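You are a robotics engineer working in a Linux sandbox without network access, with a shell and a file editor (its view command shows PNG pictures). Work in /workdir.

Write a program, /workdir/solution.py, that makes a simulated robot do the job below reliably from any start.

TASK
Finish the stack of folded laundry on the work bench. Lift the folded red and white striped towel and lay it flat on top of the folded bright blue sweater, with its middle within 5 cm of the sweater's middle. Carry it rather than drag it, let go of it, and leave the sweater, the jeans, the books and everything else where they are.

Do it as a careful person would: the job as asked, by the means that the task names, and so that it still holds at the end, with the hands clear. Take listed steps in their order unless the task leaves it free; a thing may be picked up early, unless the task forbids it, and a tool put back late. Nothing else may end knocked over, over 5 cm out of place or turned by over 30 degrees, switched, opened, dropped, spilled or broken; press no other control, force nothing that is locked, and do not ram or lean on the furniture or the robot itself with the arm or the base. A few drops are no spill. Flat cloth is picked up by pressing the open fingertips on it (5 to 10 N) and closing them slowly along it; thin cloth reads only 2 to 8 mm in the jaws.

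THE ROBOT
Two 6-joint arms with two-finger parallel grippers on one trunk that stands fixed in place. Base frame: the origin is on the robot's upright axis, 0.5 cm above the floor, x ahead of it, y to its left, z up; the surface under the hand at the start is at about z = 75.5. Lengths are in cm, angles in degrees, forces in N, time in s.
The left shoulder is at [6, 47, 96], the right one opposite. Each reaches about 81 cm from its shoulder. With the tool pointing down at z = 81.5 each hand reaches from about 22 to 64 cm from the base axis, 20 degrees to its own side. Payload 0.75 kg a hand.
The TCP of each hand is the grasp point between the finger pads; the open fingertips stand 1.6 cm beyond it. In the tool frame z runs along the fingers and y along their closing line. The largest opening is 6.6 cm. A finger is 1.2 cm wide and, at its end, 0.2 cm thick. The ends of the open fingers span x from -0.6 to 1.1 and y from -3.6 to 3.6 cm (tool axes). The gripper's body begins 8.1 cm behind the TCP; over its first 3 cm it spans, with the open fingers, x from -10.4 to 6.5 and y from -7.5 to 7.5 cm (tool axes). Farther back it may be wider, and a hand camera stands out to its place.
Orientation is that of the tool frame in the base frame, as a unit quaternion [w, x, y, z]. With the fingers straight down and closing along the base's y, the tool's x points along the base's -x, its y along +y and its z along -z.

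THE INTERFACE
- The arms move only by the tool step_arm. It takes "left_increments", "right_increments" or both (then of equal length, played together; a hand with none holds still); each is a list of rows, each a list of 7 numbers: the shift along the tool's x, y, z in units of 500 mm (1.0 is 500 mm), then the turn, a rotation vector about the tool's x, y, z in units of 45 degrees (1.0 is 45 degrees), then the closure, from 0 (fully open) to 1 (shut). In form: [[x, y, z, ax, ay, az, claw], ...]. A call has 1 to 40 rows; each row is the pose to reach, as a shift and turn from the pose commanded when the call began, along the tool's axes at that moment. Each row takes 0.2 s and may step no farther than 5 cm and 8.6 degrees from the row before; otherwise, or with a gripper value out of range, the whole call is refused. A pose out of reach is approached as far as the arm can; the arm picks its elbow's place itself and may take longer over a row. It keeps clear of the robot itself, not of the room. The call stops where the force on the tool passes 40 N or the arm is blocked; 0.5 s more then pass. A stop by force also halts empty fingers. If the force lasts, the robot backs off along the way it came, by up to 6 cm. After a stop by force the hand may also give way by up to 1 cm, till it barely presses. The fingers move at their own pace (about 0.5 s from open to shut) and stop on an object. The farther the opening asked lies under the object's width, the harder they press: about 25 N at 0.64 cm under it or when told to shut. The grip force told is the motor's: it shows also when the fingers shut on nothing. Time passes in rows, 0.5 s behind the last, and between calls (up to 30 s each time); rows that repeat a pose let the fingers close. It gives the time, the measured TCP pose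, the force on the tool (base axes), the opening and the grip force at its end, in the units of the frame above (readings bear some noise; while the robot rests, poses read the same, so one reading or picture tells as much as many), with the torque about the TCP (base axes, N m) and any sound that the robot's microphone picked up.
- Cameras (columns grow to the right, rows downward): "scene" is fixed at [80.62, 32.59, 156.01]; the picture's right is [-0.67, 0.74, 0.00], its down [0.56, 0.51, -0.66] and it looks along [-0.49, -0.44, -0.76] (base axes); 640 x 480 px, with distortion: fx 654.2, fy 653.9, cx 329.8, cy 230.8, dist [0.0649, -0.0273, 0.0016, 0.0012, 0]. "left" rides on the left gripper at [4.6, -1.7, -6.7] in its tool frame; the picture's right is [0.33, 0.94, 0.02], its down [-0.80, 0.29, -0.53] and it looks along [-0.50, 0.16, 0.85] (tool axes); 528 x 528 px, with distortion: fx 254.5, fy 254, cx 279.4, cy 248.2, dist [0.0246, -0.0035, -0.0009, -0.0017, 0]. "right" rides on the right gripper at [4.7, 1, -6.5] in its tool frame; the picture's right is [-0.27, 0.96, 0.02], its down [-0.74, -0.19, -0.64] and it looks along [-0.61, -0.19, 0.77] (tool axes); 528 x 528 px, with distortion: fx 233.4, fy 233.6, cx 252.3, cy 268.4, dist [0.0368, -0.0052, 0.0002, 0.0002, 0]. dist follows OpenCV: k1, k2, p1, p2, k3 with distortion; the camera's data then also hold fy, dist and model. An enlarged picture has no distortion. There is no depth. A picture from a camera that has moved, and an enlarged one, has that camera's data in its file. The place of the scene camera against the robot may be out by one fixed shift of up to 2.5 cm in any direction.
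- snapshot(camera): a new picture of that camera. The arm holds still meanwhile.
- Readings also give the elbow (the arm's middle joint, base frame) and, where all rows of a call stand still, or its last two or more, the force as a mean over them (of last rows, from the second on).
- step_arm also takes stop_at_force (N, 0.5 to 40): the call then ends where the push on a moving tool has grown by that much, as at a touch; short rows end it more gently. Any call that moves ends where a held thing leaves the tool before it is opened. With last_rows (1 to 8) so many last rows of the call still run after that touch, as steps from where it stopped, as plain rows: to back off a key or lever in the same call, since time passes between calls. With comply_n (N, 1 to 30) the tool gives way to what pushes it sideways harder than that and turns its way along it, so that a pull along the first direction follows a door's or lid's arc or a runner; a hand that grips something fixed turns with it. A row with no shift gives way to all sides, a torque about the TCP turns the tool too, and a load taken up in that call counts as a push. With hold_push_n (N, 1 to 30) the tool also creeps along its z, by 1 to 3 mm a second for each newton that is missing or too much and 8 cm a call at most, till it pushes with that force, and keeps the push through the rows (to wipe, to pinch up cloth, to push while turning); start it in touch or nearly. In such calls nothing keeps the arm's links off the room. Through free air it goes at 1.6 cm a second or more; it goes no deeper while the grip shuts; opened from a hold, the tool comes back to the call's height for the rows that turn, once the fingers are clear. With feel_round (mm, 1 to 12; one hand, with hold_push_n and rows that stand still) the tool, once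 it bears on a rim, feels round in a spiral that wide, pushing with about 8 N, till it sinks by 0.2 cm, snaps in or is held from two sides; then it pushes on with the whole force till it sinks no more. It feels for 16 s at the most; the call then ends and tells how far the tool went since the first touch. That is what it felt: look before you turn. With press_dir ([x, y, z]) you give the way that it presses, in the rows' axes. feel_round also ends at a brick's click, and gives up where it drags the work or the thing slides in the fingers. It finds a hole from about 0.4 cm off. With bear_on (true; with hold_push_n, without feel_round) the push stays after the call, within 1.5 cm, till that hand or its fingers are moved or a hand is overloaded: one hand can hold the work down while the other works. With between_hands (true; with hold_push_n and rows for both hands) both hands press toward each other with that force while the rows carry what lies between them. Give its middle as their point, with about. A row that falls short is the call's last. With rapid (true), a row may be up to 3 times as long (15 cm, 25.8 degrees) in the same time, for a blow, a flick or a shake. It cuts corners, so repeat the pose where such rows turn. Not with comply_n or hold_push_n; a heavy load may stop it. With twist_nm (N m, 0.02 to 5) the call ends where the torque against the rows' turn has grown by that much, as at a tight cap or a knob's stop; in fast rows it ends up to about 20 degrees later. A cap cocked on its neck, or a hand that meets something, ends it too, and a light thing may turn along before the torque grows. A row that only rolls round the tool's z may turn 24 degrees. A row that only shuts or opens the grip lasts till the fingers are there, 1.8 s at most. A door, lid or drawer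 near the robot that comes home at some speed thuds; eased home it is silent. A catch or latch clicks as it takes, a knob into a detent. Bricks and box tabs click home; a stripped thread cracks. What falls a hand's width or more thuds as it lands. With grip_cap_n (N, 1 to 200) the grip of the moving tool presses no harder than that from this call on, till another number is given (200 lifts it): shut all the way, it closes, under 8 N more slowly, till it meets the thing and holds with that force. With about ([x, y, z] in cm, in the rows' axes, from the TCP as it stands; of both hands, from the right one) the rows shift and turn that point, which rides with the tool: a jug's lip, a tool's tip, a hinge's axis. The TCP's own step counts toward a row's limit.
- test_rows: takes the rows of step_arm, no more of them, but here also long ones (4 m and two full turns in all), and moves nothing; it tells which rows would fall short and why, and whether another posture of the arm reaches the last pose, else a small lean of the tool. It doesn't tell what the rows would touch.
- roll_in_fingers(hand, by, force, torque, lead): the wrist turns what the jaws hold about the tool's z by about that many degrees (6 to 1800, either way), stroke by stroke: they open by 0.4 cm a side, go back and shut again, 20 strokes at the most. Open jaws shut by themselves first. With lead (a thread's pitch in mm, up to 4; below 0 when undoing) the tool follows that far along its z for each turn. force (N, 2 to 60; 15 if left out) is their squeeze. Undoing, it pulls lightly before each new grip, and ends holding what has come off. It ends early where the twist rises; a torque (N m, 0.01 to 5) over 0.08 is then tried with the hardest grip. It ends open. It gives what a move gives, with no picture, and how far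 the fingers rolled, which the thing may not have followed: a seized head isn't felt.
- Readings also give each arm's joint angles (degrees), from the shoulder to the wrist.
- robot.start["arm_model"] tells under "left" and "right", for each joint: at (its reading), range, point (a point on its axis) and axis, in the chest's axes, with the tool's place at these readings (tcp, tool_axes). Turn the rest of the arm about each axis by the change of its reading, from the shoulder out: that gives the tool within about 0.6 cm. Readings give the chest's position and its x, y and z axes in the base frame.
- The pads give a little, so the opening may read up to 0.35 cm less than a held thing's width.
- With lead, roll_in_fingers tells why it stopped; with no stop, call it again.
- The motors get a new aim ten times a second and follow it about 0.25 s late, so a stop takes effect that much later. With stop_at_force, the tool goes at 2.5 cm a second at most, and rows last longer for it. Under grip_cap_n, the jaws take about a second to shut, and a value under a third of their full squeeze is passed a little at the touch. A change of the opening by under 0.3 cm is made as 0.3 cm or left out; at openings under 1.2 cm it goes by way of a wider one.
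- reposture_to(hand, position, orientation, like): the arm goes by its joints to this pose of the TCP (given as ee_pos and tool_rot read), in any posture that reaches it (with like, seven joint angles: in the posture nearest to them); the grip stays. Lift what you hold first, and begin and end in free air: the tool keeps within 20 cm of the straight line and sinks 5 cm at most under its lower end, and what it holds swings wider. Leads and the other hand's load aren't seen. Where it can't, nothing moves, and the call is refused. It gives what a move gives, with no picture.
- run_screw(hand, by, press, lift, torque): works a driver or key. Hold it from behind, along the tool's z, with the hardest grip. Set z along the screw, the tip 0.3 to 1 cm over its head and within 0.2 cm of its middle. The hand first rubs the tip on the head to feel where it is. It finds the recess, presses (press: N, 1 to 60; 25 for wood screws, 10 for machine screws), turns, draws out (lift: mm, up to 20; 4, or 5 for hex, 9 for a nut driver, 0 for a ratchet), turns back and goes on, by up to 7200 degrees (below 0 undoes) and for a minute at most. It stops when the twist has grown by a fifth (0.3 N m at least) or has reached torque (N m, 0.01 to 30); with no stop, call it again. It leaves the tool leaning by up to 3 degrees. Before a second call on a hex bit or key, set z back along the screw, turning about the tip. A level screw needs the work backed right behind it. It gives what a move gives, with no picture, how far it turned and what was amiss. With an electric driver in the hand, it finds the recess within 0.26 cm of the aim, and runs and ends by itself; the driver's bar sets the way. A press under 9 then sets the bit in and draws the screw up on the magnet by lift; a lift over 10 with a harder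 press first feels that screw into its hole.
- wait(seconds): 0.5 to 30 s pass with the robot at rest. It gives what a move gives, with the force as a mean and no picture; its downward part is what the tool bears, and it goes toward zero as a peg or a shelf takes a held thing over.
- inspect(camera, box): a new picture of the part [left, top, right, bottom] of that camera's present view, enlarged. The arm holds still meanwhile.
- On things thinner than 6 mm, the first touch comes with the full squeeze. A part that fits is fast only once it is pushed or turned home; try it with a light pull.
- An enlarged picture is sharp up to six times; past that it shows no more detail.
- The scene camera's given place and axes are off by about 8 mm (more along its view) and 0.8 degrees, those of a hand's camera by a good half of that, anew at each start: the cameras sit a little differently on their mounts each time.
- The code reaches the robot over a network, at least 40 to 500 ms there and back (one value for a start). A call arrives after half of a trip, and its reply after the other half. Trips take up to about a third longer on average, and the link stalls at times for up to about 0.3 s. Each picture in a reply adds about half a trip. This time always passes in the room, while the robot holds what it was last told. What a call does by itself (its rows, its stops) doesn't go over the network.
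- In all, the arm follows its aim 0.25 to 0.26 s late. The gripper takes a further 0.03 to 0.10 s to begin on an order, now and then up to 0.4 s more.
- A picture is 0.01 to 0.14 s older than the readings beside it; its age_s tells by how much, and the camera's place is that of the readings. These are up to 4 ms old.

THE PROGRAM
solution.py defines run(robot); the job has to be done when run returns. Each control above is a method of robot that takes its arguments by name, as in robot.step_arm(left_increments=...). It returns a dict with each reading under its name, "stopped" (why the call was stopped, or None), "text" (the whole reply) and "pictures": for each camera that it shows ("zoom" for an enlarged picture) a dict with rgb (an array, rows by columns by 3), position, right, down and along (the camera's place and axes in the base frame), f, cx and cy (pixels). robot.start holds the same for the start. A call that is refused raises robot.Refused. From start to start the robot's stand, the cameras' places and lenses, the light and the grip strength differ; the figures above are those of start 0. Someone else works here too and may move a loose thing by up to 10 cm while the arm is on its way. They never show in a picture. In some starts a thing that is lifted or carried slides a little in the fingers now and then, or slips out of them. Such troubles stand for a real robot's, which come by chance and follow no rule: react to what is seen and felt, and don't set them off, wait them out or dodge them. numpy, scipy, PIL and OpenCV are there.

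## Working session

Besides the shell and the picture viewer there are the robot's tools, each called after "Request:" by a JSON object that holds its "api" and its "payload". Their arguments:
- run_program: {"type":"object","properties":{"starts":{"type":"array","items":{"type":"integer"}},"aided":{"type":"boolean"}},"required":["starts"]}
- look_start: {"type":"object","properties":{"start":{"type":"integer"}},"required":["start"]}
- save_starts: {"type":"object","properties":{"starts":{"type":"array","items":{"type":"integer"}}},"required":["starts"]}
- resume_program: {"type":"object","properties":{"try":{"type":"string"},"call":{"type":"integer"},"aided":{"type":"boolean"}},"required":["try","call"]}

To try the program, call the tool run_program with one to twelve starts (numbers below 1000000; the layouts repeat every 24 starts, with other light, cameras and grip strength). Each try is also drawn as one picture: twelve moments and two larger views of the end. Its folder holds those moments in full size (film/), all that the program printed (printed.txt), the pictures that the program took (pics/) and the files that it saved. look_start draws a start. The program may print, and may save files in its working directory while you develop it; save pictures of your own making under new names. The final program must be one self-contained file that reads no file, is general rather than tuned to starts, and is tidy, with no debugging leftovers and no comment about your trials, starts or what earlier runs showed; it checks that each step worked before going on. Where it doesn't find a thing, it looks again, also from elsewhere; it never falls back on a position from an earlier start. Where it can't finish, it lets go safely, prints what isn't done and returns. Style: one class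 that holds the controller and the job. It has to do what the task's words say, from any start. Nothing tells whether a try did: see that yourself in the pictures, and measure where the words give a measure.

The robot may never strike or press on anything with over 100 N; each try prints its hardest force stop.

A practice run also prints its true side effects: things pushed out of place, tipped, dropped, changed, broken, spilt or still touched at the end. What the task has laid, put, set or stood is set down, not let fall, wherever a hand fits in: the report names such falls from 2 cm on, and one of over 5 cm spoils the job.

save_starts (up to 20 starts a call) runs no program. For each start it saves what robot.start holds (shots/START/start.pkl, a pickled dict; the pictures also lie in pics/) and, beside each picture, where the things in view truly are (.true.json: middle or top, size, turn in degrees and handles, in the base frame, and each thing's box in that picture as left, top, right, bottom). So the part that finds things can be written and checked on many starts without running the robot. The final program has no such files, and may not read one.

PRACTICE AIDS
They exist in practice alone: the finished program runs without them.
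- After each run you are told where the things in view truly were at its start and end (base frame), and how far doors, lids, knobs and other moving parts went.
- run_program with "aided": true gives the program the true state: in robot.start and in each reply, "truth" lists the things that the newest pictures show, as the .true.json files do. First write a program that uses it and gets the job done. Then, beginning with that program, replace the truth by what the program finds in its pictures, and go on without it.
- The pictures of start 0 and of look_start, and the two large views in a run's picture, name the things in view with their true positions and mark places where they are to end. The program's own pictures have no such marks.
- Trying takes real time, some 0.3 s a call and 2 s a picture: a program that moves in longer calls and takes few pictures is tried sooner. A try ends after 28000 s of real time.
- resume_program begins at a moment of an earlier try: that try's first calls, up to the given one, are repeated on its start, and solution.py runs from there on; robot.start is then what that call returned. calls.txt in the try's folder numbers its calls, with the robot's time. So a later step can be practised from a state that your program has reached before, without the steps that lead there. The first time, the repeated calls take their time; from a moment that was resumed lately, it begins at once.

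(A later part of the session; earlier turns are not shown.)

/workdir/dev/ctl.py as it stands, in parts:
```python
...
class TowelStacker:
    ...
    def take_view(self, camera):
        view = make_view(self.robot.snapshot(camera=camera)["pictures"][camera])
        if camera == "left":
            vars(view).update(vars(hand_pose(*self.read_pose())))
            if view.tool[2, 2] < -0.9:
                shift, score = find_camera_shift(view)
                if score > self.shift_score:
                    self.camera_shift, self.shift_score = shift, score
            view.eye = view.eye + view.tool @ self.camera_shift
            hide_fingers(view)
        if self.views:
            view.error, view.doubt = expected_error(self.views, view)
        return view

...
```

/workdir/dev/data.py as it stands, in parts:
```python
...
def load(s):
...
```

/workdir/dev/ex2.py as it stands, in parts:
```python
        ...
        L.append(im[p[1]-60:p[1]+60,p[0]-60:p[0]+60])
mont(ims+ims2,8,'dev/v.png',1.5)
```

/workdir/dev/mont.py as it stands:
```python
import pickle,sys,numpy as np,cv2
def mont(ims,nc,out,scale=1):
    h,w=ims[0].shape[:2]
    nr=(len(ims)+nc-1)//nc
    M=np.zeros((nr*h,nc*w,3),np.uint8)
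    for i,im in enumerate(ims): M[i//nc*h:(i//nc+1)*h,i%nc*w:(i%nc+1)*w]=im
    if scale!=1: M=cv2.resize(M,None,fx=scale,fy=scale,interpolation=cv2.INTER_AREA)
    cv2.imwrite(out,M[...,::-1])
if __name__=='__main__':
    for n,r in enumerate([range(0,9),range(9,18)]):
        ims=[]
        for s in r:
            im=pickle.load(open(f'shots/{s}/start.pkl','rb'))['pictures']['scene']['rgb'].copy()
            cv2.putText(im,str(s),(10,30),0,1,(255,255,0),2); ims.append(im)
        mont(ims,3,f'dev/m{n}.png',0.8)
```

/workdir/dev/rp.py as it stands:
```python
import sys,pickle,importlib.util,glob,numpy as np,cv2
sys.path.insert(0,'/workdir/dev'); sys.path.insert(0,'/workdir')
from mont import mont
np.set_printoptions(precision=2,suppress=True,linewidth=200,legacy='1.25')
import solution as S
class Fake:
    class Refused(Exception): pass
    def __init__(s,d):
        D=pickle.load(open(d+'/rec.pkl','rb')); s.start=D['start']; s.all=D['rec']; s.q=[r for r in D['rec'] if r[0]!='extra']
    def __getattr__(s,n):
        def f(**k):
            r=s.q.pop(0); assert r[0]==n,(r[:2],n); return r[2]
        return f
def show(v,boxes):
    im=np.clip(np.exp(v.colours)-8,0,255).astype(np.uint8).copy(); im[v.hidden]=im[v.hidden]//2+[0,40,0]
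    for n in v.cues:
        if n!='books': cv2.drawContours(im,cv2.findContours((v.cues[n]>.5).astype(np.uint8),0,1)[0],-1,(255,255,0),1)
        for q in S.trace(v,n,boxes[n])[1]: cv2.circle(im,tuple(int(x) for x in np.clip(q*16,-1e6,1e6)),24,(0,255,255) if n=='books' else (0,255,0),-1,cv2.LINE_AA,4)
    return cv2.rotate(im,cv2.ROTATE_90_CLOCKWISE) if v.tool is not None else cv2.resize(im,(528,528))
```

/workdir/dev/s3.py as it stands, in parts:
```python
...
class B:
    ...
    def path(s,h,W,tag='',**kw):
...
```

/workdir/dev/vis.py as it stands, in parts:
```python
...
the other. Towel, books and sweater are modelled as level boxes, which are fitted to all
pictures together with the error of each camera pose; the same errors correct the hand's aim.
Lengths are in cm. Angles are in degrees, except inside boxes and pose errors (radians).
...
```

Request:
{"api": "run_program", "payload": {"starts": [1003,1004,1005,1006,1007,1008,1009,1010,1011,1012]}}

```text
start 1003: the program ran to its end; ended at 109 s after 66 calls; force stops 1, the hardest at 42 N; side effects: none; picture: runs/013_start1003/film.png
truly, at the start (base frame, cm): folded tea towel middle [43.1, -8.2, 89.1], turned -91.0 degrees; folded sweater middle [44.7, 19.0, 82.3], turned -90.0 degrees; book middle [43.6, -9.4, 86.9], turned -173.0 degrees; book middle [43.6, -9.4, 83.9], turned 7.0 degrees; book middle [43.6, -9.4, 80.9], turned -173.0 degrees; book middle [43.6, -9.4, 77.9], turned 7.0 degrees; folded jeans middle [44.7, 15.0, 77.9], turned -90.0 degrees; cassette middle [51.1, -28.8, 76.8], turned -100.0 degrees; rubber stamp middle [62.1, -9.2, 80.3], turned -39.0 degrees; recipe card middle [37.4, -40.9, 76.5], turned -107.0 degrees; recipe card middle [27.1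, -40.8, 76.5], turned -94.0 degrees; disc player play key middle [64.9, -30.6, 80.4], slid to -0.0 (shut 0.0, open 0.2); sponge middle [72.6, 16.7, 78.0]; disc player skip key middle [64.9, -33.5, 80.4], slid to -0.0 (shut 0.0, open 0.2); disc player open catch middle [67.4, -31.1, 81.1], slid to -0.0 (shut 0.0, open 0.6)
truly, at the end (base frame, cm): folded tea towel middle [44.6, 19.6, 86.3], turned -88.0 degrees; folded sweater middle [44.8, 19.5, 82.2], turned -91.0 degrees; recipe card middle [27.1, -40.8, 76.5], turned -94.0 degrees; book middle [43.5, -9.4, 86.9], turned -173.0 degrees; recipe card middle [37.4, -40.9, 76.5], turned -107.0 degrees; book middle [43.5, -9.4, 83.9], turned 7.0 degrees; book middle [43.6, -9.4, 80.9], turned -173.0 degrees; book middle [43.6, -9.4, 77.9], turned 7.0 degrees; cassette middle [51.1, -28.8, 76.8], turned -100.0 degrees; folded jeans middle [44.7, 15.0, 77.9], turned -91.0 degrees; right bench drawer middle [41.4, -15.4, 64.9], slid to 0.0 (shut 0.0, open 32.0); cassette middle [51.3, -45.0, 76.8], turned -82.0 degrees
truly, parts that move: disc player play key slides from 0 (shut) to 2 (open) mm: -0 at the start, -0 to -0 on the way, -0 at the end; disc player skip key slides from 0 (shut) to 2 (open) mm: -0 at the start, -0 to -0 on the way, -0 at the end; disc player open catch slides from 0 (shut) to 6 (open) mm: -0 at the start, -0 to -0 on the way, -0 at the end; right bench drawer slides from 0 (shut) to 320 (open) mm: 0 at the start, 0 to 0 on the way, 0 at the end
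Trouble: the left arm stopped: stopped in row 4 (left hand): the force on the tool passed its limit at 42 N (the readings are from after the stop); the commanded pose is now the measured one.
Trouble: the hand's camera does not find the towel.
Trouble: the hand's camera does not find the towel.

start 1004: the program crashed; ended at 142 s after 71 calls; force stops 3, the hardest at 40 N; side effects: none; picture: runs/013_start1004/film.png
truly, at the start (base frame, cm): folded tea towel middle [48.9, -5.6, 88.9], turned -121.0 degrees; folded sweater middle [51.5, 20.7, 82.0], turned -96.0 degrees; book middle [48.6, -6.1, 86.5], turned 171.0 degrees; book middle [48.6, -6.1, 83.5], turned -9.0 degrees; book middle [48.6, -6.1, 80.5], turned 174.0 degrees; book middle [48.6, -6.1, 77.5], turned -6.0 degrees; folded jeans middle [51.0, 16.7, 77.6], turned -96.0 degrees; recipe card middle [41.3, -34.7, 76.1], turned -96.0 degrees; recipe card middle [29.0, -38.1, 76.1], turned -105.0 degrees; cassette middle [56.5, -27.9, 76.4], turned -124.0 degrees; rubber stamp middle [70.1, -5.5, 79.9], turned -61.0 degrees; disc player play key middle [66.6, -30.7, 80.1], slid to -0.0 (shut 0.0, open 0.2); cassette middle [51.6, -43.7, 76.4], turned -88.0 degrees; disc player skip key middle [66.2, -33.6, 80.1], slid to -0.0 (shut 0.0, open 0.2)
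truly, at the end (base frame, cm): folded tea towel middle [50.8, 21.8, 86.3], turned -118.0 degrees; folded sweater middle [51.8, 22.7, 81.3], turned -97.0 degrees; book middle [48.6, -6.4, 86.5], turned 171.0 degrees; book middle [48.6, -6.1, 83.5], turned -9.0 degrees; folded jeans middle [51.1, 16.7, 77.6], turned -96.0 degrees; book middle [48.6, -6.1, 80.5], turned 174.0 degrees; book middle [48.6, -6.1, 77.5], turned -6.0 degrees; recipe card middle [29.0, -38.1, 76.1], turned -105.0 degrees; recipe card middle [41.3, -34.7, 76.1], turned -96.0 degrees; rubber stamp middle [70.1, -5.5, 79.9], turned -61.0 degrees; right bench drawer middle [44.7, -13.3, 64.5], slid to 0.0 (shut 0.0, open 32.0); sponge middle [78.7, 18.6, 77.6]; cassette middle [51.6, -43.7, 76.4], turned -88.0 degrees; cassette middle [56.5, -27.9, 76.4], turned -124.0 degrees
truly, parts that move: disc player play key slides from 0 (shut) to 2 (open) mm: -0 at the start, -0 to -0 on the way, -0 at the end; disc player skip key slides from 0 (shut) to 2 (open) mm: -0 at the start, -0 to -0 on the way, -0 at the end; disc player open catch slides from 0 (shut) to 6 (open) mm: -0 at the start, -0 to -0 on the way, -0 at the end; right bench drawer slides from 0 (shut) to 320 (open) mm: 0 at the start, 0 to 0 on the way, 0 at the end
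Trouble: the left arm stopped: stopped in row 3 (left hand): the force on the tool passed its limit at 40 N (the readings are from after the stop); the commanded pose is now the measured one.
Trouble: the left arm stopped: stopped in row 23 (left hand): the force on the tool passed its limit at 40 N (the readings are from after the stop); the commanded pose is now the measured one.
Trouble: towel and books do not lie as measured.
Traceback (most recent call last):
  File "solution.py", line 782, in run
    self.lay_towel(*self.carry_towel(self.grip_towel()))
                                     ~~~~~~~~~~~~~~~^^
  File "solution.py", line 818, in g
    r = f(*a, **k); after(r, *a); return r
  File "solution.py", line 709, in grip_towel
    self.look_closely()
    ~~~~~~~~~~~~~~~~~^^
  File "solution.py", line 695, in look_closely
    self.check_match(best_fit(self.views, self.boxes, starts, (0.5, 0.3, 0.2, 0.1, 0)))
    ~~~~~~~~~~~~~~~~^^^^^^^^^^^^^^^^^^^^^^^^^^^^^^^^^^^^^^^^^^^^^^^^^^^^^^^^^^^^^^^^^^^
  File "solution.py", line 818, in g
    r = f(*a, **k); after(r, *a); return r
  File "solution.py", line 672, in check_match
    raise RuntimeError("towel and books do not lie as measured")
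RuntimeError: towel and books do not lie as measured

During handling of the above exception, another exception occurred:

Traceback (most recent call last):
  File "solution.py", line 828, in run
    try: job.run()
         ~~~~~~~^^
  File "solution.py", line 787, in run
    self.back_off()
    ~~~~~~~~~~~~~^^
  File "solution.py", line 764, in back_off
    self.follow([self.read_pose()] * 4, OPENING)
    ~~~~~~~~~~~^^^^^^^^^^^^^^^^^^^^^^^^^^^^^^^^^
  File "solution.py", line 553, in follow
    self.command([(*aim, width) for aim, width in zip(aims[1:], openings[1:])])
    ~~~~~~~~~~~~^^^^^^^^^^^^^^^^^^^^^^^^^^^^^^^^^^^^^^^^^^^^^^^^^^^^^^^^^^^^^^^
  File "solution.py", line 536, in command
    raise RuntimeError(f"the {hand} arm stopped: {self.readings['stopped']}")
RuntimeError: the left arm stopped: stopped in row 2 (left hand): the force on the tool passed its limit at 40 N (the readings are from after the stop); the commanded pose is now the measured one

start 1005: the program ran to its end; ended at 65 s after 35 calls; force stops 0; side effects: none; picture: runs/013_start1005/film.png
truly, at the start (base frame, cm): folded tea towel middle [46.2, -11.0, 88.9], turned 79.0 degrees; folded sweater middle [46.3, 18.6, 82.1], turned -89.0 degrees; folded jeans middle [46.4, 14.6, 77.7], turned -89.0 degrees; spray trigger middle [54.0, -86.1, 106.6], turned to -0.0 degrees (shut 0.0, open 20.0); crease spray bottle middle [53.9, -90.4, 96.9], turned -103.0 degrees; bandage roll middle [48.7, -96.4, 90.1], turned -87.0 degrees; spray head middle [54.1, -89.9, 99.5], turned -103.0 degrees; sanitiser spray bottle middle [54.1, -97.3, 96.8], turned -109.0 degrees; eject key middle [58.5, -67.5, 90.6], slid to -0.0 (shut 0.0, open 0.8); spray head middle [54.9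, -96.6, 99.5], turned -109.0 degrees; spray trigger middle [56.7, -95.2, 106.3], turned to -0.0 degrees (shut 0.0, open 20.0); book middle [46.2, -11.0, 86.6], turned 169.0 degrees; metal button middle [48.1, -103.9, 88.2], turned -89.0 degrees; book middle [46.2, -11.0, 83.6], turned -9.0 degrees; book middle [46.2, -11.0, 80.6], turned 171.0 degrees; radio cassette player middle [65.5, -75.3, 99.1], turned -89.0 degrees
truly, at the end (base frame, cm): folded tea towel middle [46.0, 18.2, 86.0], turned 91.0 degrees; folded sweater middle [46.2, 18.9, 82.0], turned -89.0 degrees; spray trigger middle [54.0, -86.1, 106.6], turned to -0.0 degrees (shut 0.0, open 20.0); crease spray bottle middle [53.9, -90.4, 96.9], turned -103.0 degrees; bandage roll middle [48.7, -96.4, 90.1], turned -87.0 degrees; spray head middle [54.1, -89.9, 99.5], turned -103.0 degrees; sanitiser spray bottle middle [54.1, -97.3, 96.8], turned -109.0 degrees; eject key middle [58.5, -67.5, 90.6], slid to -0.0 (shut 0.0, open 0.8); folded jeans middle [46.4, 14.6, 77.7], turned -89.0 degrees; spray head middle [54.9, -96.6, 99.5], turned -109.0 degrees; spray trigger middle [56.7, -95.2, 106.3], turned to -0.0 degrees (shut 0.0, open 20.0); metal button middle [48.1, -103.9, 88.2], turned -89.0 degrees; book middle [46.2, -11.0, 86.6], turned 169.0 degrees; radio cassette player middle [65.5, -75.3, 99.1], turned -89.0 degrees; cassette tray middle [65.4, -71.5, 92.2], slid to 0.03 (shut 0.0, open 8.6); book middle [46.2, -11.0, 83.6], turned -9.0 degrees
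truly, parts that move: spray trigger turns from 0 (shut) to 20 (open) degrees: -0 at the start, -0 to -0 on the way, -0 at the end; eject key slides from 0 (shut) to 8 (open) mm: -0 at the start, -0 to -0 on the way, -0 at the end; spray trigger turns from 0 (shut) to 20 (open) degrees: -0 at the start, -0 to -0 on the way, -0 at the end; cassette tray slides from 0 (shut) to 86 (open) mm: 0.3 at the start, 0.3 to 0.3 on the way, 0.3 at the end; spray trigger turns from 0 (shut) to 20 (open) degrees: -0 at the start, -0 to -0 on the way, -0 at the end; radio rewind key slides from 0 (shut) to 2 (open) mm: -0 at the start, -0 to -0 on the way, -0 at the end
The towel lies 0.7 cm from the sweater's middle.

start 1006: the program ran to its end; ended at 120 s after 70 calls; force stops 1, the hardest at 42 N; side effects: none; picture: runs/013_start1006/film.png
truly, at the start (base frame, cm): folded tea towel middle [48.8, -9.1, 88.0], turned -109.0 degrees; folded sweater middle [48.6, 17.8, 81.2], turned -88.0 degrees; book middle [49.3, -9.2, 85.8], turned -178.0 degrees; book middle [49.3, -9.2, 82.8], turned 2.0 degrees; book middle [49.3, -9.2, 79.8], turned -178.0 degrees; book middle [49.3, -9.2, 76.8], turned 2.0 degrees; recipe card middle [44.7, -36.2, 75.4], turned -98.0 degrees; folded jeans middle [48.7, 13.8, 76.8], turned -88.0 degrees; recipe card middle [35.5, -41.8, 75.4], turned -86.0 degrees; cassette middle [57.6, -30.5, 75.7], turned -90.0 degrees; right bench drawer middle [46.4, -16.8, 63.8], slid to 0.0 (shut 0.0, open 32.0); rubber stamp middle [66.8, -6.8, 79.2], turned -102.0 degrees
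truly, at the end (base frame, cm): folded tea towel middle [48.8, 17.8, 85.2], turned -127.0 degrees; folded sweater middle [48.8, 17.9, 81.2], turned -89.0 degrees; book middle [49.3, -9.2, 85.8], turned -178.0 degrees; book middle [49.3, -9.2, 82.8], turned 2.0 degrees; book middle [49.3, -9.2, 79.8], turned -178.0 degrees; folded jeans middle [48.8, 13.6, 76.8], turned -89.0 degrees; book middle [49.3, -9.2, 76.8], turned 2.0 degrees; recipe card middle [35.5, -41.8, 75.4], turned -86.0 degrees; recipe card middle [44.7, -36.2, 75.4], turned -98.0 degrees; rubber stamp middle [66.8, -6.8, 79.2], turned -102.0 degrees
truly, parts that move: right bench drawer slides from 0 (shut) to 320 (open) mm: 0 at the start, 0 to 0 on the way, 0 at the end; disc player play key slides from 0 (shut) to 2 (open) mm: -0 at the start, -0 to -0 on the way, -0 at the end; disc player open catch slides from 0 (shut) to 6 (open) mm: -0 at the start, -0 to -0 on the way, -0 at the end
Trouble: the left arm stopped: stopped in row 2 (left hand): the force on the tool passed its limit at 42 N (the readings are from after the stop); the commanded pose is now the measured one.
Trouble: towel and books do not lie as measured.
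Trouble: towel and books do not lie as measured.

start 1007: the program ran to its end; ended at 60 s after 38 calls; force stops 0; side effects: none; picture: runs/013_start1007/film.png
truly, at the start (base frame, cm): folded tea towel middle [44.8, -10.7, 89.8], turned -159.0 degrees; folded sweater middle [45.2, 18.5, 82.9], turned -91.0 degrees; book middle [44.8, -9.4, 87.4], turned -167.0 degrees; book middle [44.8, -9.4, 84.4], turned 13.0 degrees; book middle [44.8, -9.4, 81.4], turned -167.0 degrees; book middle [44.8, -9.4, 78.4], turned 13.0 degrees; folded jeans middle [45.2, 14.5, 78.5], turned -91.0 degrees; cassette middle [46.8, -29.1, 77.4], turned -52.0 degrees; recipe card middle [37.8, -36.9, 77.1], turned -72.0 degrees; recipe card middle [27.3, -40.9, 77.1], turned -79.0 degrees; rubber stamp middle [66.1, -5.9, 80.8], turned -113.0 degrees; disc player play key middle [65.1, -31.3, 81.0], slid to -0.0 (shut 0.0, open 0.2); disc player skip key middle [65.0, -34.2, 81.0], slid to -0.0 (shut 0.0, open 0.2); cassette middle [51.4, -45.6, 77.4], turned -83.0 degrees; disc player open catch middle [67.6, -31.8, 81.7], slid to -0.0 (shut 0.0, open 0.6)
truly, at the end (base frame, cm): folded tea towel middle [45.5, 20.0, 86.9], turned -170.0 degrees; folded sweater middle [45.2, 18.9, 82.8], turned -91.0 degrees; recipe card middle [27.3, -40.9, 77.1], turned -79.0 degrees; recipe card middle [37.8, -36.9, 77.1], turned -72.0 degrees; book middle [44.9, -9.6, 87.4], turned -168.0 degrees; book middle [44.8, -9.4, 84.4], turned 13.0 degrees; cassette middle [46.8, -29.1, 77.4], turned -52.0 degrees; folded jeans middle [45.2, 14.5, 78.5], turned -91.0 degrees; book middle [44.8, -9.4, 81.4], turned -167.0 degrees; book middle [44.8, -9.4, 78.4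], turned 13.0 degrees; right bench drawer middle [41.7, -16.0, 65.5], slid to 0.0 (shut 0.0, open 32.0); cassette middle [51.4, -45.6, 77.4], turned -83.0 degrees
truly, parts that move: disc player play key slides from 0 (shut) to 2 (open) mm: -0 at the start, -0 to -0 on the way, -0 at the end; disc player skip key slides from 0 (shut) to 2 (open) mm: -0 at the start, -0 to -0 on the way, -0 at the end; disc player open catch slides from 0 (shut) to 6 (open) mm: -0 at the start, -0 to -0 on the way, -0 at the end; right bench drawer slides from 0 (shut) to 320 (open) mm: 0 at the start, 0 to 0 on the way, 0 at the end
The towel lies 0.5 cm from the sweater's middle.

start 1008: the program ran to its end; ended at 107 s after 69 calls; force stops 1, the hardest at 41 N; side effects: none; picture: runs/013_start1008/film.png
truly, at the start (base frame, cm): folded tea towel middle [51.7, -17.1, 88.4], turned -6.0 degrees; folded sweater middle [51.4, 11.4, 81.5], turned -92.0 degrees; folded jeans middle [51.2, 7.4, 77.1], turned -92.0 degrees; book middle [51.0, -17.6, 86.0], turned 168.0 degrees; book middle [51.0, -17.6, 83.0], turned -12.0 degrees; radio tuning dial middle [68.2, -75.8, 102.2], turned to 0.0 degrees (shut 0.0, open 280.0); book middle [51.0, -17.6, 80.0], turned 168.0 degrees
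truly, at the end (base frame, cm): folded tea towel middle [51.6, 11.3, 85.5], turned -21.0 degrees; folded sweater middle [51.7, 11.3, 81.4], turned -93.0 degrees; handkerchief middle [46.2, 58.5, 75.6], its own corners [[34.2, 71.5, 75.6], [33.5, 46.7, 75.7], [58.2, 45.8, 75.6], [59.1, 70.4, 75.8]], 100% lying open; folded jeans middle [51.3, 7.2, 77.1], turned -93.0 degrees; radio tuning dial middle [68.2, -75.8, 102.2], turned to 0.0 degrees (shut 0.0, open 280.0)
truly, parts that move: radio tuning dial turns from 0 (shut) to 280 (open) degrees: 0 at the start, 0 to 0 on the way, 0 at the end; radio volume dial turns from 0 (shut) to 270 (open) degrees: 0 at the start, 0 to 0 on the way, 0 at the end; radio rewind key slides from 0 (shut) to 2 (open) mm: -0 at the start, -0 to -0 on the way, -0 at the end; eject key slides from 0 (shut) to 8 (open) mm: -0 at the start, -0 to -0 on the way, -0 at the end; radio play key slides from 0 (shut) to 2 (open) mm: -0 at the start, -0 to -0 on the way, -0 at the end; disc player play key slides from 0 (shut) to 2 (open) mm: -0 at the start, -0 to -0 on the way, -0 at the end; disc player open catch slides from 0 (shut) to 6 (open) mm: -0 at the start, -0 to -0 on the way, -0 at the end; disc player skip key slides from 0 (shut) to 2 (open) mm: -0 at the start, -0 to -0 on the way, -0 at the end
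Trouble: the left arm stopped: stopped in row 3 (left hand): the force on the tool passed its limit at 41 N (the readings are from after the stop); the commanded pose is now the measured one.
Trouble: towel and books do not lie as measured.
Trouble: towel and books do not lie as measured.

start 1009: the program ran to its end; ended at 147 s after 76 calls; force stops 1, the hardest at 46 N; side effects: none; picture: runs/013_start1009/film.png
truly, at the start (base frame, cm): folded tea towel middle [49.6, -8.6, 88.1], turned 47.0 degrees; folded sweater middle [49.6, 18.5, 81.3], turned -88.0 degrees; book middle [50.7, -8.5, 85.8], turned -178.0 degrees; book middle [50.7, -8.5, 82.8], turned 2.0 degrees; book middle [50.7, -8.5, 79.8], turned -178.0 degrees; book middle [50.7, -8.5, 76.8], turned 2.0 degrees; recipe card middle [44.2, -34.6, 75.4], turned -78.0 degrees; folded jeans middle [49.8, 14.5, 76.9], turned -88.0 degrees; recipe card middle [36.2, -42.1, 75.4], turned -73.0 degrees; cassette middle [56.9, -31.1, 75.8], turned -70.0 degrees; right bench drawer middle [48.0, -16.1, 63.8], slid to 0.0 (shut 0.0, open 32.0); rubber stamp middle [68.2, -11.0, 79.2], turned -40.0 degrees
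truly, at the end (base frame, cm): folded tea towel middle [49.2, 18.2, 85.2], turned 52.0 degrees; folded sweater middle [49.6, 18.9, 81.2], turned -88.0 degrees; book middle [50.7, -8.5, 85.8], turned -178.0 degrees; book middle [50.7, -8.5, 82.8], turned 2.0 degrees; recipe card middle [36.2, -42.1, 75.4], turned -73.0 degrees; folded jeans middle [49.8, 14.5, 76.9], turned -88.0 degrees; book middle [50.7, -8.5, 79.8], turned -178.0 degrees; recipe card middle [44.2, -34.6, 75.4], turned -78.0 degrees; book middle [50.7, -8.5, 76.8], turned 2.0 degrees
truly, parts that move: right bench drawer slides from 0 (shut) to 320 (open) mm: 0 at the start, 0 to 0 on the way, 0 at the end; disc player play key slides from 0 (shut) to 2 (open) mm: -0 at the start, -0 to -0 on the way, -0 at the end; disc player open catch slides from 0 (shut) to 6 (open) mm: -0 at the start, -0 to -0 on the way, -0 at the end
Trouble: the left arm stopped: stopped in row 7 (left hand): the held thing left the tool; the commanded pose is now the measured one.
Trouble: the left arm stopped: stopped in row 3 (left hand): the force on the tool passed its limit at 46 N (the readings are from after the stop); the commanded pose is now the measured one.
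Trouble: towel and books do not lie as measured.

start 1010: the program ran to its end; ended at 56 s after 34 calls; force stops 0; side effects: none; picture: runs/013_start1010/film.png
truly, at the start (base frame, cm): folded tea towel middle [50.9, -7.1, 88.2], turned -89.0 degrees; folded sweater middle [50.5, 21.1, 81.3], turned -89.0 degrees; fabric mist bottle middle [51.2, -72.3, 118.5], turned -99.0 degrees; folded jeans middle [50.6, 17.1, 76.9], turned -89.0 degrees; bandage roll middle [52.3, -94.0, 89.4], turned -87.0 degrees; crease spray bottle middle [57.5, -88.0, 96.2], turned -103.0 degrees; boxed cassette middle [58.1, -77.0, 117.2], turned -179.0 degrees; sanitiser spray bottle middle [57.7, -94.9, 96.0], turned -109.0 degrees; book middle [50.2, -7.2, 85.9], turned 171.0 degrees; metal button middle [51.7, -101.5, 87.5], turned -89.0 degrees; boxed cassette middle [59.9, -76.8, 117.2], turned -179.0 degrees; eject key middle [62.2, -65.1, 89.8], slid to -0.0 (shut 0.0, open 0.8); book middle [50.2, -7.2, 82.9], turned -9.0 degrees; radio rewind key middle [64.9, -65.8, 96.4], slid to -0.0 (shut 0.0, open 0.2); boxed cassette middle [61.7, -76.6, 117.2], turned -179.0 degrees; radio volume dial middle [65.9, -65.1, 102.1], turned to 0.0 degrees (shut 0.0, open 270.0)
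truly, at the end (base frame, cm): folded tea towel middle [49.7, 21.3, 85.0], turned -89.0 degrees; folded sweater middle [50.5, 21.1, 81.3], turned -89.0 degrees; fabric mist bottle middle [51.2, -72.3, 118.5], turned -99.0 degrees; bandage roll middle [52.3, -94.0, 89.4], turned -87.0 degrees; crease spray bottle middle [57.5, -88.0, 96.2], turned -103.0 degrees; boxed cassette middle [58.1, -77.0, 117.2], turned -179.0 degrees; sanitiser spray bottle middle [57.7, -94.9, 96.0], turned -109.0 degrees; folded jeans middle [50.6, 17.1, 76.9], turned -89.0 degrees; metal button middle [51.7, -101.5, 87.5], turned -89.0 degrees; boxed cassette middle [59.9, -76.8, 117.2], turned -179.0 degrees; eject key middle [62.2, -65.1, 89.8], slid to -0.0 (shut 0.0, open 0.8); radio rewind key middle [64.9, -65.8, 96.4], slid to -0.0 (shut 0.0, open 0.2); boxed cassette middle [61.7, -76.6, 117.2], turned -179.0 degrees; book middle [50.2, -7.3, 85.9], turned 171.0 degrees; radio volume dial middle [65.9, -65.1, 102.1], turned to 0.0 degrees (shut 0.0, open 270.0); book middle [50.2, -7.2, 82.9], turned -9.0 degrees
truly, parts that move: eject key slides from 0 (shut) to 8 (open) mm: -0 at the start, -0 to -0 on the way, -0 at the end; radio rewind key slides from 0 (shut) to 2 (open) mm: -0 at the start, -0 to -0 on the way, -0 at the end; radio volume dial turns from 0 (shut) to 270 (open) degrees: 0 at the start, 0 to 0 on the way, 0 at the end; right bench drawer slides from 0 (shut) to 320 (open) mm: 0 at the start, 0 to 0 on the way, 0 at the end; disc player play key slides from 0 (shut) to 2 (open) mm: -0 at the start, -0 to -0 on the way, -0 at the end; left bench drawer slides from 0 (shut) to 320 (open) mm: 0 at the start, 0 to 0 on the way, 0 at the end
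The towel lies 0.2 cm from the sweater's middle.

start 1011: the program ran to its end; ended at 122 s after 70 calls; force stops 0; side effects: none; picture: runs/013_start1011/film.png
truly, at the start (base frame, cm): folded tea towel middle [46.1, -8.0, 89.7], turned -78.0 degrees; folded sweater middle [45.4, 18.6, 82.9], turned -89.0 degrees; fabric mist bottle middle [45.4, -74.7, 120.1], turned -99.0 degrees; spray trigger middle [51.8, -86.2, 107.4], turned to -0.0 degrees (shut 0.0, open 20.0); spray trigger middle [44.9, -78.0, 128.5], turned to -0.0 degrees (shut 0.0, open 20.0); spray head middle [51.9, -90.0, 100.3], turned -103.0 degrees; spray head middle [45.3, -75.7, 122.4], turned -99.0 degrees; folded jeans middle [45.4, 14.6, 78.5], turned -89.0 degrees; crease spray bottle middle [51.7, -90.5, 97.7], turned -103.0 degrees; spray head middle [52.5, -96.6, 100.3], turned -109.0 degrees; bandage roll middle [46.4, -96.4, 91.0], turned -87.0 degrees; book middle [45.7, -8.4, 87.4], turned -179.0 degrees; spray trigger middle [54.4, -95.3, 107.1], turned to -0.0 degrees (shut 0.0, open 20.0); sanitiser spray bottle middle [51.8, -97.4, 97.6], turned -109.0 degrees; book middle [45.7, -8.4, 84.4], turned 1.0 degrees; book middle [45.7, -8.4, 81.4], turned -179.0 degrees
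truly, at the end (base frame, cm): folded tea towel middle [44.5, 16.7, 86.5], turned -69.0 degrees; folded sweater middle [45.5, 18.6, 82.9], turned -90.0 degrees; fabric mist bottle middle [45.4, -74.7, 120.1], turned -99.0 degrees; spray trigger middle [51.8, -86.2, 107.4], turned to -0.0 degrees (shut 0.0, open 20.0); spray trigger middle [44.9, -78.0, 128.5], turned to -0.0 degrees (shut 0.0, open 20.0); spray head middle [51.9, -90.0, 100.3], turned -103.0 degrees; spray head middle [45.3, -75.7, 122.4], turned -99.0 degrees; crease spray bottle middle [51.7, -90.5, 97.7], turned -103.0 degrees; spray head middle [52.5, -96.6, 100.3], turned -109.0 degrees; bandage roll middle [46.4, -96.4, 91.0], turned -87.0 degrees; spray trigger middle [54.4, -95.3, 107.1], turned to -0.0 degrees (shut 0.0, open 20.0); sanitiser spray bottle middle [51.8, -97.4, 97.6], turned -109.0 degrees; folded jeans middle [45.5, 14.6, 78.5], turned -90.0 degrees; radio cassette player middle [63.4, -75.6, 99.9], turned -89.0 degrees; book middle [45.7, -8.6, 87.4], turned -180.0 degrees; wooden tape rack middle [59.9, -79.7, 126.2], turned -89.0 degrees
truly, parts that move: spray trigger turns from 0 (shut) to 20 (open) degrees: -0 at the start, -0 to -0 on the way, -0 at the end; spray trigger turns from 0 (shut) to 20 (open) degrees: -0 at the start, -0 to -0 on the way, -0 at the end; spray trigger turns from 0 (shut) to 20 (open) degrees: -0 at the start, -0 to -0 on the way, -0 at the end; left bench drawer slides from 0 (shut) to 320 (open) mm: 0 at the start, 0 to 0 on the way, 0 at the end
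Trouble: towel and books do not lie as measured.
The towel lies 2.2 cm from the sweater's middle.

start 1012: the program ran to its end; ended at 140 s after 72 calls; force stops 1, the hardest at 41 N; side effects: none; picture: runs/013_start1012/film.png
truly, at the start (base frame, cm): folded tea towel middle [44.3, -12.3, 89.1], turned -96.0 degrees; folded sweater middle [42.8, 15.8, 82.3], turned -90.0 degrees; book middle [42.9, -12.3, 86.8], turned 9.0 degrees; book middle [42.9, -12.3, 83.8], turned 9.0 degrees; book middle [42.9, -12.3, 80.8], turned -171.0 degrees; book middle [42.9, -12.3, 77.8], turned 9.0 degrees; folded jeans middle [42.8, 11.8, 77.9], turned -90.0 degrees; cassette middle [50.7, -32.4, 76.8], turned -158.0 degrees; recipe card middle [28.2, -41.2, 76.4], turned -92.0 degrees; recipe card middle [38.9, -44.3, 76.4], turned -103.0 degrees; disc player play key middle [63.3, -33.7, 80.4], slid to -0.0 (shut 0.0, open 0.2); disc player skip key middle [63.3, -36.6, 80.4], slid to -0.0 (shut 0.0, open 0.2); sponge middle [68.5, 16.1, 78.0]; disc player open catch middle [65.8, -34.2, 81.0], slid to -0.0 (shut 0.0, open 0.6); rubber stamp middle [71.3, -9.8, 80.2], turned -93.0 degrees; cassette middle [49.8, -48.2, 76.8], turned -82.0 degrees
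truly, at the end (base frame, cm): folded tea towel middle [43.0, 16.0, 86.5], turned -113.0 degrees; folded sweater middle [42.8, 16.7, 82.1], turned -90.0 degrees; recipe card middle [28.2, -41.2, 76.4], turned -92.0 degrees; book middle [42.9, -12.4, 86.8], turned 9.0 degrees; book middle [42.9, -12.3, 83.8], turned 9.0 degrees; recipe card middle [38.9, -44.3, 76.4], turned -103.0 degrees; book middle [42.9, -12.3, 80.8], turned -171.0 degrees; book middle [42.9, -12.3, 77.8], turned 9.0 degrees; cassette middle [50.7, -32.4, 76.8], turned -158.0 degrees; handkerchief middle [35.8, 62.7, 76.4], its own corners [[23.3, 75.2, 76.4], [23.5, 50.3, 76.5], [48.3, 50.4, 76.4], [48.2, 75.1, 76.6]], 100% lying open; cassette middle [49.8, -48.2, 76.8], turned -82.0 degrees; folded jeans middle [42.8, 11.8, 77.9], turned -90.0 degrees; disc player play key middle [63.3, -33.7, 80.4], slid to -0.0 (shut 0.0, open 0.2); disc player skip key middle [63.3, -36.6, 80.4], slid to -0.0 (shut 0.0, open 0.2); cassette middle [58.8, -47.7, 76.8], turned -95.0 degrees
truly, parts that move: disc player play key slides from 0 (shut) to 2 (open) mm: -0 at the start, -0 to -0 on the way, -0 at the end; disc player skip key slides from 0 (shut) to 2 (open) mm: -0 at the start, -0 to -0 on the way, -0 at the end; disc player open catch slides from 0 (shut) to 6 (open) mm: -0 at the start, -0 to -0 on the way, -0 at the end
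Trouble: the left arm stopped: stopped in row 4 (left hand): the force on the tool passed its limit at 41 N (the readings are from after the stop); the commanded pose is now the measured one.
Trouble: towel and books do not lie as measured.
Trouble: the hand's camera does not find the towel.
```

```bash
cd /workdir
for s in 1003 1004 1005 1006 1007 1008 1009 1010 1011 1012; do echo "== $s $(grep GRIP runs/013_start$s/log.txt | sed 's/.*azimuth/az/' | cut -c1-60 | tr '\n' ' ')"; grep -E "lay_towel|CLEAR|stopped" runs/013_start$s/log.txt | awk '/w 6\.|CLEAR|stopped/' | sed 's/lay_towel.reach//' | cut -c1-95 | head -12; done
```

```text
== 1003 az': -94.39, 'pitch': 22, 'offset': 0.0, 'depth': 1.8} [-0.3 
58.4  [45.15, 23.47, 89.81] F [-8.  4. -2.] w 6.58 
60.0  [45.18, 24.13, 89.21] F [ 3. -1.  6.] w 6.58 
61.6  [45.21, 25.41, 89.12] F [14. -5. -4.] w 6.54 
CLEAR False
63.5  [45.44, 24.93, 89.09] F [-19.  16.  15.] w 6.58 
65.1  [45.44, 24.93, 89.07] F [-4. 21. 31.] w 6.59 
66.6  [45.42, 24.92, 89.06] F [-1.  1.  1.] w 6.52 stopped in row 4 (left hand): the force on t
== 1004 az': -92.23, 'pitch': 22, 'offset': 0.0, 'depth': 1.8} [-0.2 
52.6  [52.36, 26.72, 89.44] F [ 2.  2. -7.] w 6.6 
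54.2  [52.59, 27.24, 88.75] F [ 1. -1. 10.] w 6.57 
55.4  [52.6, 27.24, 88.73] F [-4.  3. 11.] w 6.55 
56.5  [52.61, 27.25, 88.71] F [ 7.  3. 16.] w 6.53 
57.6  [52.61, 27.26, 88.7] F [ 9.  3. 19.] w 6.53 
59.2  [52.45, 28.47, 88.71] F [18. -5. -4.] w 6.57 
CLEAR False
61.1  [52.56, 27.74, 88.64] F [-30.  14.  21.] w 6.55 
62.4  [52.58, 27.74, 88.68] F [-2.  1.  4.] w 6.55 stopped in row 3 (left hand): the force on t
102.9 grip_towel/reach [53.36, 27.98, 89.53] F [18. -2. -0.] w 6.6 stopped in row 23 (left hand
141.7 back_off [43.01, 10.47, 95.92] F [-9. 18.  4.] w 6.6 stopped in row 2 (left hand): the fo
== 1005 az': -99.53, 'pitch': 22, 'offset': -0.25, 'depth': 1.32} [  
53.6  [45.66, 24.11, 88.51] F [-12.   5.  -1.] w 6.6 
55.0  [45.67, 24.67, 87.98] F [-3. -2.  8.] w 6.57 
56.6  [45.69, 26.03, 87.99] F [14. -6. -4.] w 6.57 
CLEAR True
58.9  [45.9, 26.86, 89.79] F [ -0.  -2. -10.] w 6.6 
62.1  [45.82, 27.51, 96.06] F [ 1. -1. -8.] w 6.6 
== 1006 az': -69.31, 'pitch': 22, 'offset': 0.0, 'depth': 1.8} [-0.2 
47.7  [48.29, 24.57, 88.19] F [-14.   4.   0.] w 6.55 
48.9  [48.35, 24.86, 87.66] F [-1. -0. 10.] w 6.52 
50.0  [48.36, 24.89, 87.64] F [-7.  1. 10.] w 6.46 
51.0  [48.37, 24.89, 87.63] F [ 2. -1. 14.] w 6.46 
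52.0  [48.38, 24.9, 87.62] F [-4.  1. 15.] w 6.44 
53.1  [48.38, 24.9, 87.62] F [ 2.  0. 16.] w 6.44 
54.5  [48.16, 26.55, 87.45] F [16. -5. -6.] w 6.53 
CLEAR False
56.2  [48.62, 25.6, 87.59] F [-24.  16.  24.] w 6.52 
57.5  [48.65, 25.59, 87.56] F [-4. 17. 35.] w 6.5 
58.4  [48.62, 25.59, 87.62] F [-4.  1.  3.] w 6.5 stopped in row 2 (left hand): the force on th
== 1007 az': -80.07, 'pitch': 22, 'offset': 4.75, 'depth': 0.21} [ 0 
45.5  [50.8, 26.84, 89.86] F [ 3.  1. -8.] w 6.58 
47.0  [50.98, 27.4, 89.18] F [3. 0. 8.] w 6.55 
48.0  [50.99, 27.45, 89.13] F [ 3.  2. 11.] w 6.5 
49.0  [51.0, 27.46, 89.12] F [ 1.  4. 14.] w 6.5 
50.0  [51.01, 27.46, 89.12] F [ 9.  5. 18.] w 6.5 
51.0  [51.01, 27.46, 89.11] F [12.  6. 22.] w 6.47 
52.4  [50.55, 28.53, 88.87] F [17. -5. -4.] w 6.55 
CLEAR True
54.2  [50.9, 29.56, 90.74] F [ 1. -1. -8.] w 6.58 
57.2  [50.86, 30.04, 97.13] F [ 3. -2. -7.] w 6.58 
== 1008 az': -75.84, 'pitch': 22, 'offset': 1.75, 'depth': 1.35} [-0 
46.7  [53.35, 16.6, 88.59] F [-19.   9.  -1.] w 6.59 
48.1  [53.13, 17.12, 87.74] F [ 1. -1.  7.] w 6.55 
49.6  [53.2, 18.41, 87.81] F [ 20. -10.  -4.] w 6.55 
CLEAR False
51.2  [53.3, 17.99, 87.73] F [-22.  17.  15.] w 6.59 
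52.6  [53.67, 17.52, 87.73] F [-19.  19.  20.] w 6.59 
53.8  [53.69, 17.52, 87.68] F [ 9. 11. 32.] w 6.55 
54.9  [53.67, 17.58, 87.78] F [-6.  1.  2.] w 6.55 stopped in row 3 (left hand): the force on t
== 1009 az': -93.49, 'pitch': 22, 'offset': 0.0, 'depth': 1.8} [ 0.2 
35.1 grip_towel/shut_jaws [51.71, -0.58, 92.39] F [ 5. -4.  0.] w 1.72 stopped in row 7 (left h
97.2  [49.72, 24.65, 89.31] F [-2.  1. -8.] w 6.6 
98.8  [50.07, 25.24, 88.21] F [-3.  0.  6.] w 6.6 
100.5  [49.94, 26.61, 88.19] F [17. -5. -5.] w 6.6 
CLEAR False
102.6  [50.21, 25.8, 88.21] F [-18.  12.  11.] w 6.6 
104.0  [50.3, 25.59, 88.17] F [-16.  15.  15.] w 6.6 
105.5  [50.29, 25.59, 88.14] F [ 6. 13. 26.] w 6.57 
106.9  [50.29, 25.59, 88.13] F [ 8. 15. 30.] w 6.57 
108.2  [50.28, 25.62, 88.19] F [-8.  1. -0.] w 6.57 stopped in row 3 (left hand): the force on 
== 1010 az': -88.05, 'pitch': 22, 'offset': 2.25, 'depth': 1.36} [ 0 
45.2  [52.3, 26.51, 89.0] F [ 0.  2. -8.] w 6.59 
46.7  [52.32, 26.95, 88.12] F [ 1. -0.  5.] w 6.59 
48.2  [52.25, 28.18, 88.0] F [17. -4. -4.] w 6.57 
CLEAR True
50.0  [52.58, 29.27, 90.29] F [ 1. -1. -8.] w 6.59 
52.9  [52.18, 29.59, 96.06] F [-0. -1. -9.] w 6.59 
== 1011 az': -104.07, 'pitch': 22, 'offset': 0.0, 'depth': 1.8} [-0. 
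97.5  [44.96, 23.84, 89.42] F [-12.   6.   1.] w 6.59 
99.0  [44.86, 24.08, 88.86] F [ 4. -3. 14.] w 6.46 
100.2  [45.14, 24.01, 88.86] F [-22.   7.  13.] w 6.52 
101.5  [45.16, 24.06, 88.83] F [-7.  2. 18.] w 6.44 
102.8  [45.16, 24.06, 88.82] F [-11.   5.  18.] w 6.43 
104.1  [45.16, 24.04, 88.84] F [-5.  5. 20.] w 6.46 
105.8  [45.32, 25.53, 88.93] F [15. -7. -5.] w 6.55 
107.1  [45.38, 25.51, 88.84] F [-18.  10.  16.] w 6.52 
108.3  [45.3, 25.47, 88.94] F [16. -3. -3.] w 6.57 
109.6  [45.38, 25.56, 88.84] F [-13.   5.  14.] w 6.46 
110.9  [45.38, 25.54, 88.85] F [-11.   5.  15.] w 6.5 
CLEAR True
== 1012 az': -70.25, 'pitch': 22, 'offset': -2.75, 'depth': 1.69} [  
67.5  [39.84, 22.22, 88.4] F [-7.  6. -0.] w 6.59 
69.1  [40.08, 22.71, 88.17] F [ 1. -4.  8.] w 6.47 
70.7  [40.1, 22.74, 88.13] F [ 3.  0. 15.] w 6.44 
72.2  [40.11, 22.73, 88.13] F [ 3.  3. 25.] w 6.44 
73.8  [40.12, 22.79, 88.11] F [-4.  7. 27.] w 6.36 
75.4  [40.12, 22.77, 88.12] F [-5. 11. 31.] w 6.4 
77.1  [39.92, 24.31, 87.96] F [11. -6. -2.] w 6.51 
CLEAR False
79.5  [39.95, 22.96, 88.17] F [1. 0. 6.] w 6.51 stopped in row 4 (left hand): the force on the 
```

View /workdir/runs/013_start1004/film.png

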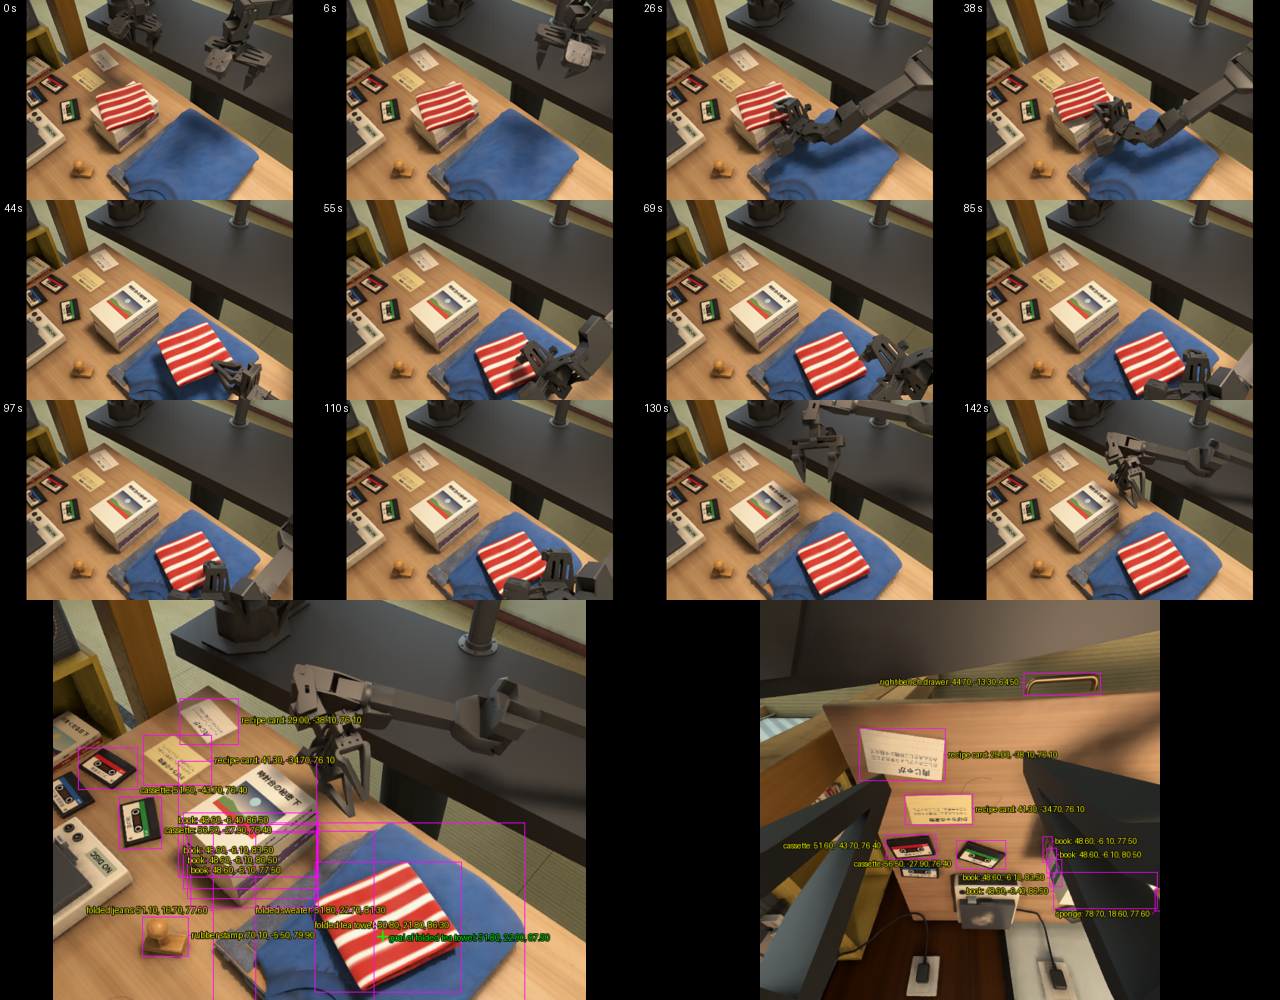

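```bash
cd /workdir && cat > dev/ex3.py <<'E'
import sys; sys.path.insert(0,'dev')
from rp import *
ims=[]
for d in sys.argv[1:]:
    D=pickle.load(open(d+'/rec.pkl','rb'))
    for r in D['rec']:
        if r[0]=='snapshot' and 'lay_towel' in r[1]:
            im=cv2.rotate(np.clip(r[2]['pictures']['left']['rgb']*1.4,0,255).astype(np.uint8),0).copy(); cv2.putText(im,d[-6:],(5,25),0,.9,(0,255,0),2); ims.append(im)
mont(ims,4,'dev/v.png',.7)
E
python dev/ex3.py runs/013_*; grep -v miss runs/013_start1009/log.txt | head -24 | cut -c1-200;  grep MATCH runs/013_start1011/log.txt | cut -c1-250
```

```text
3.7 clear_right_hand [26.3, 12.29, 108.68] F [-1.  3. -2.] w 6.6 
5.9 survey/look_at/swing [39.89, 20.04, 110.21] F [ 16. -12.   9.] w 6.6 
9.0 survey/look_at/swing [37.35, 2.59, 105.64] F [ 2. -1.  6.] w 6.6 
12.8 survey/look_at/swing [44.69, 5.98, 99.69] F [ 2. -4.  6.] w 6.6 
MATCH [((0, 'towel'), 26, 36), ((0, 'books'), 62, 85), ((1, 'towel'), 35, 46), ((1, 'books'), 76, 106)]
17.8 grip_towel/swing [52.46, 9.66, 95.48] F [-18.   6.   2.] w 6.6 
MATCH [((0, 'towel'), 26, 36), ((0, 'books'), 63, 85), ((1, 'towel'), 35, 46), ((1, 'books'), 76, 106), ((2, 'towel'), 29, 36), ((2, 'books'), 55, 66)]
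21.6 grip_towel/reach [52.18, 5.56, 91.11] F [-17.  11.   4.] w 6.6 
23.6 grip_towel/reach [52.01, 3.18, 91.07] F [-17.  10.   4.] w 6.6 
MATCH [((0, 'towel'), 26, 36), ((0, 'books'), 62, 85), ((1, 'towel'), 35, 46), ((1, 'books'), 74, 106), ((2, 'towel'), 29, 36), ((2, 'books'), 55, 66), ((3, 'towel'), 26, 35), ((3, 'books'), 51, 55)]
27.4 grip_towel/reach [51.78, 0.04, 91.12] F [-19.  13.   4.] w 6.6 
29.0 grip_towel/reach [51.59, -0.27, 90.74] F [-18.  13.   4.] w 6.6 
30.5 grip_towel/reach [51.6, -0.43, 91.04] F [-5.  3. -4.] w 6.6 
32.3 grip_towel/reach [51.61, -0.4, 91.47] F [-0.  0. -8.] w 6.6 
35.1 grip_towel/shut_jaws [51.71, -0.58, 92.39] F [ 5. -4.  0.] w 1.72 stopped in row 7 (left hand): the held thing left the tool; the commanded pose is now the measured one
37.5 back_off [51.67, -0.56, 92.28] F [-7.  4. -0.] w 6.57 
39.5 back_off [51.94, 4.22, 93.5] F [ 20. -11.  -7.] w 6.57 
42.0 back_off [51.92, 4.62, 100.11] F [-1. -1. -9.] w 6.57 
46.6 survey/look_at/swing [39.09, 21.86, 110.64] F [16. -9.  6.] w 6.57 
49.9 survey/look_at/swing [37.09, 1.77, 107.28] F [ 2. -2.  8.] w 6.57 
53.6 survey/look_at/swing [46.16, 7.27, 98.66] F [ 2. -1.  6.] w 6.57 
MATCH [((0, 'towel'), 34, 48), ((0, 'books'), 61, 94), ((1, 'towel'), 35, 48), ((1, 'books'), 98, 120)]
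58.6 grip_towel/swing [52.44, 9.32, 95.56] F [-19.   7.   3.] w 6.57 
MATCH [((0, 'towel'), 34, 48), ((0, 'books'), 63, 94), ((1, 'towel'), 34, 48), ((1, 'books'), 100, 120), ((2, 'towel'), 29, 37), ((2, 'books'), 54, 66)]
MATCH [((0, 'towel'), 37, 48), ((0, 'books'), 97, 145), ((1, 'towel'), 33, 48), ((1, 'books'), 83, 133)]
MATCH [((0, 'towel'), 37, 48), ((0, 'books'), 59, 86), ((1, 'towel'), 33, 48), ((1, 'books'), 54, 65)]
MATCH [((0, 'towel'), 37, 48), ((0, 'books'), 61, 86), ((1, 'towel'), 34, 48), ((1, 'books'), 56, 64), ((2, 'towel'), 27, 41), ((2, 'books'), 62, 69)]
MATCH [((0, 'towel'), 37, 48), ((0, 'books'), 62, 86), ((1, 'towel'), 35, 48), ((1, 'books'), 55, 64), ((2, 'towel'), 29, 41), ((2, 'books'), 61, 69), ((3, 'towel'), 29, 39), ((3, 'books'), 48, 53)]
```

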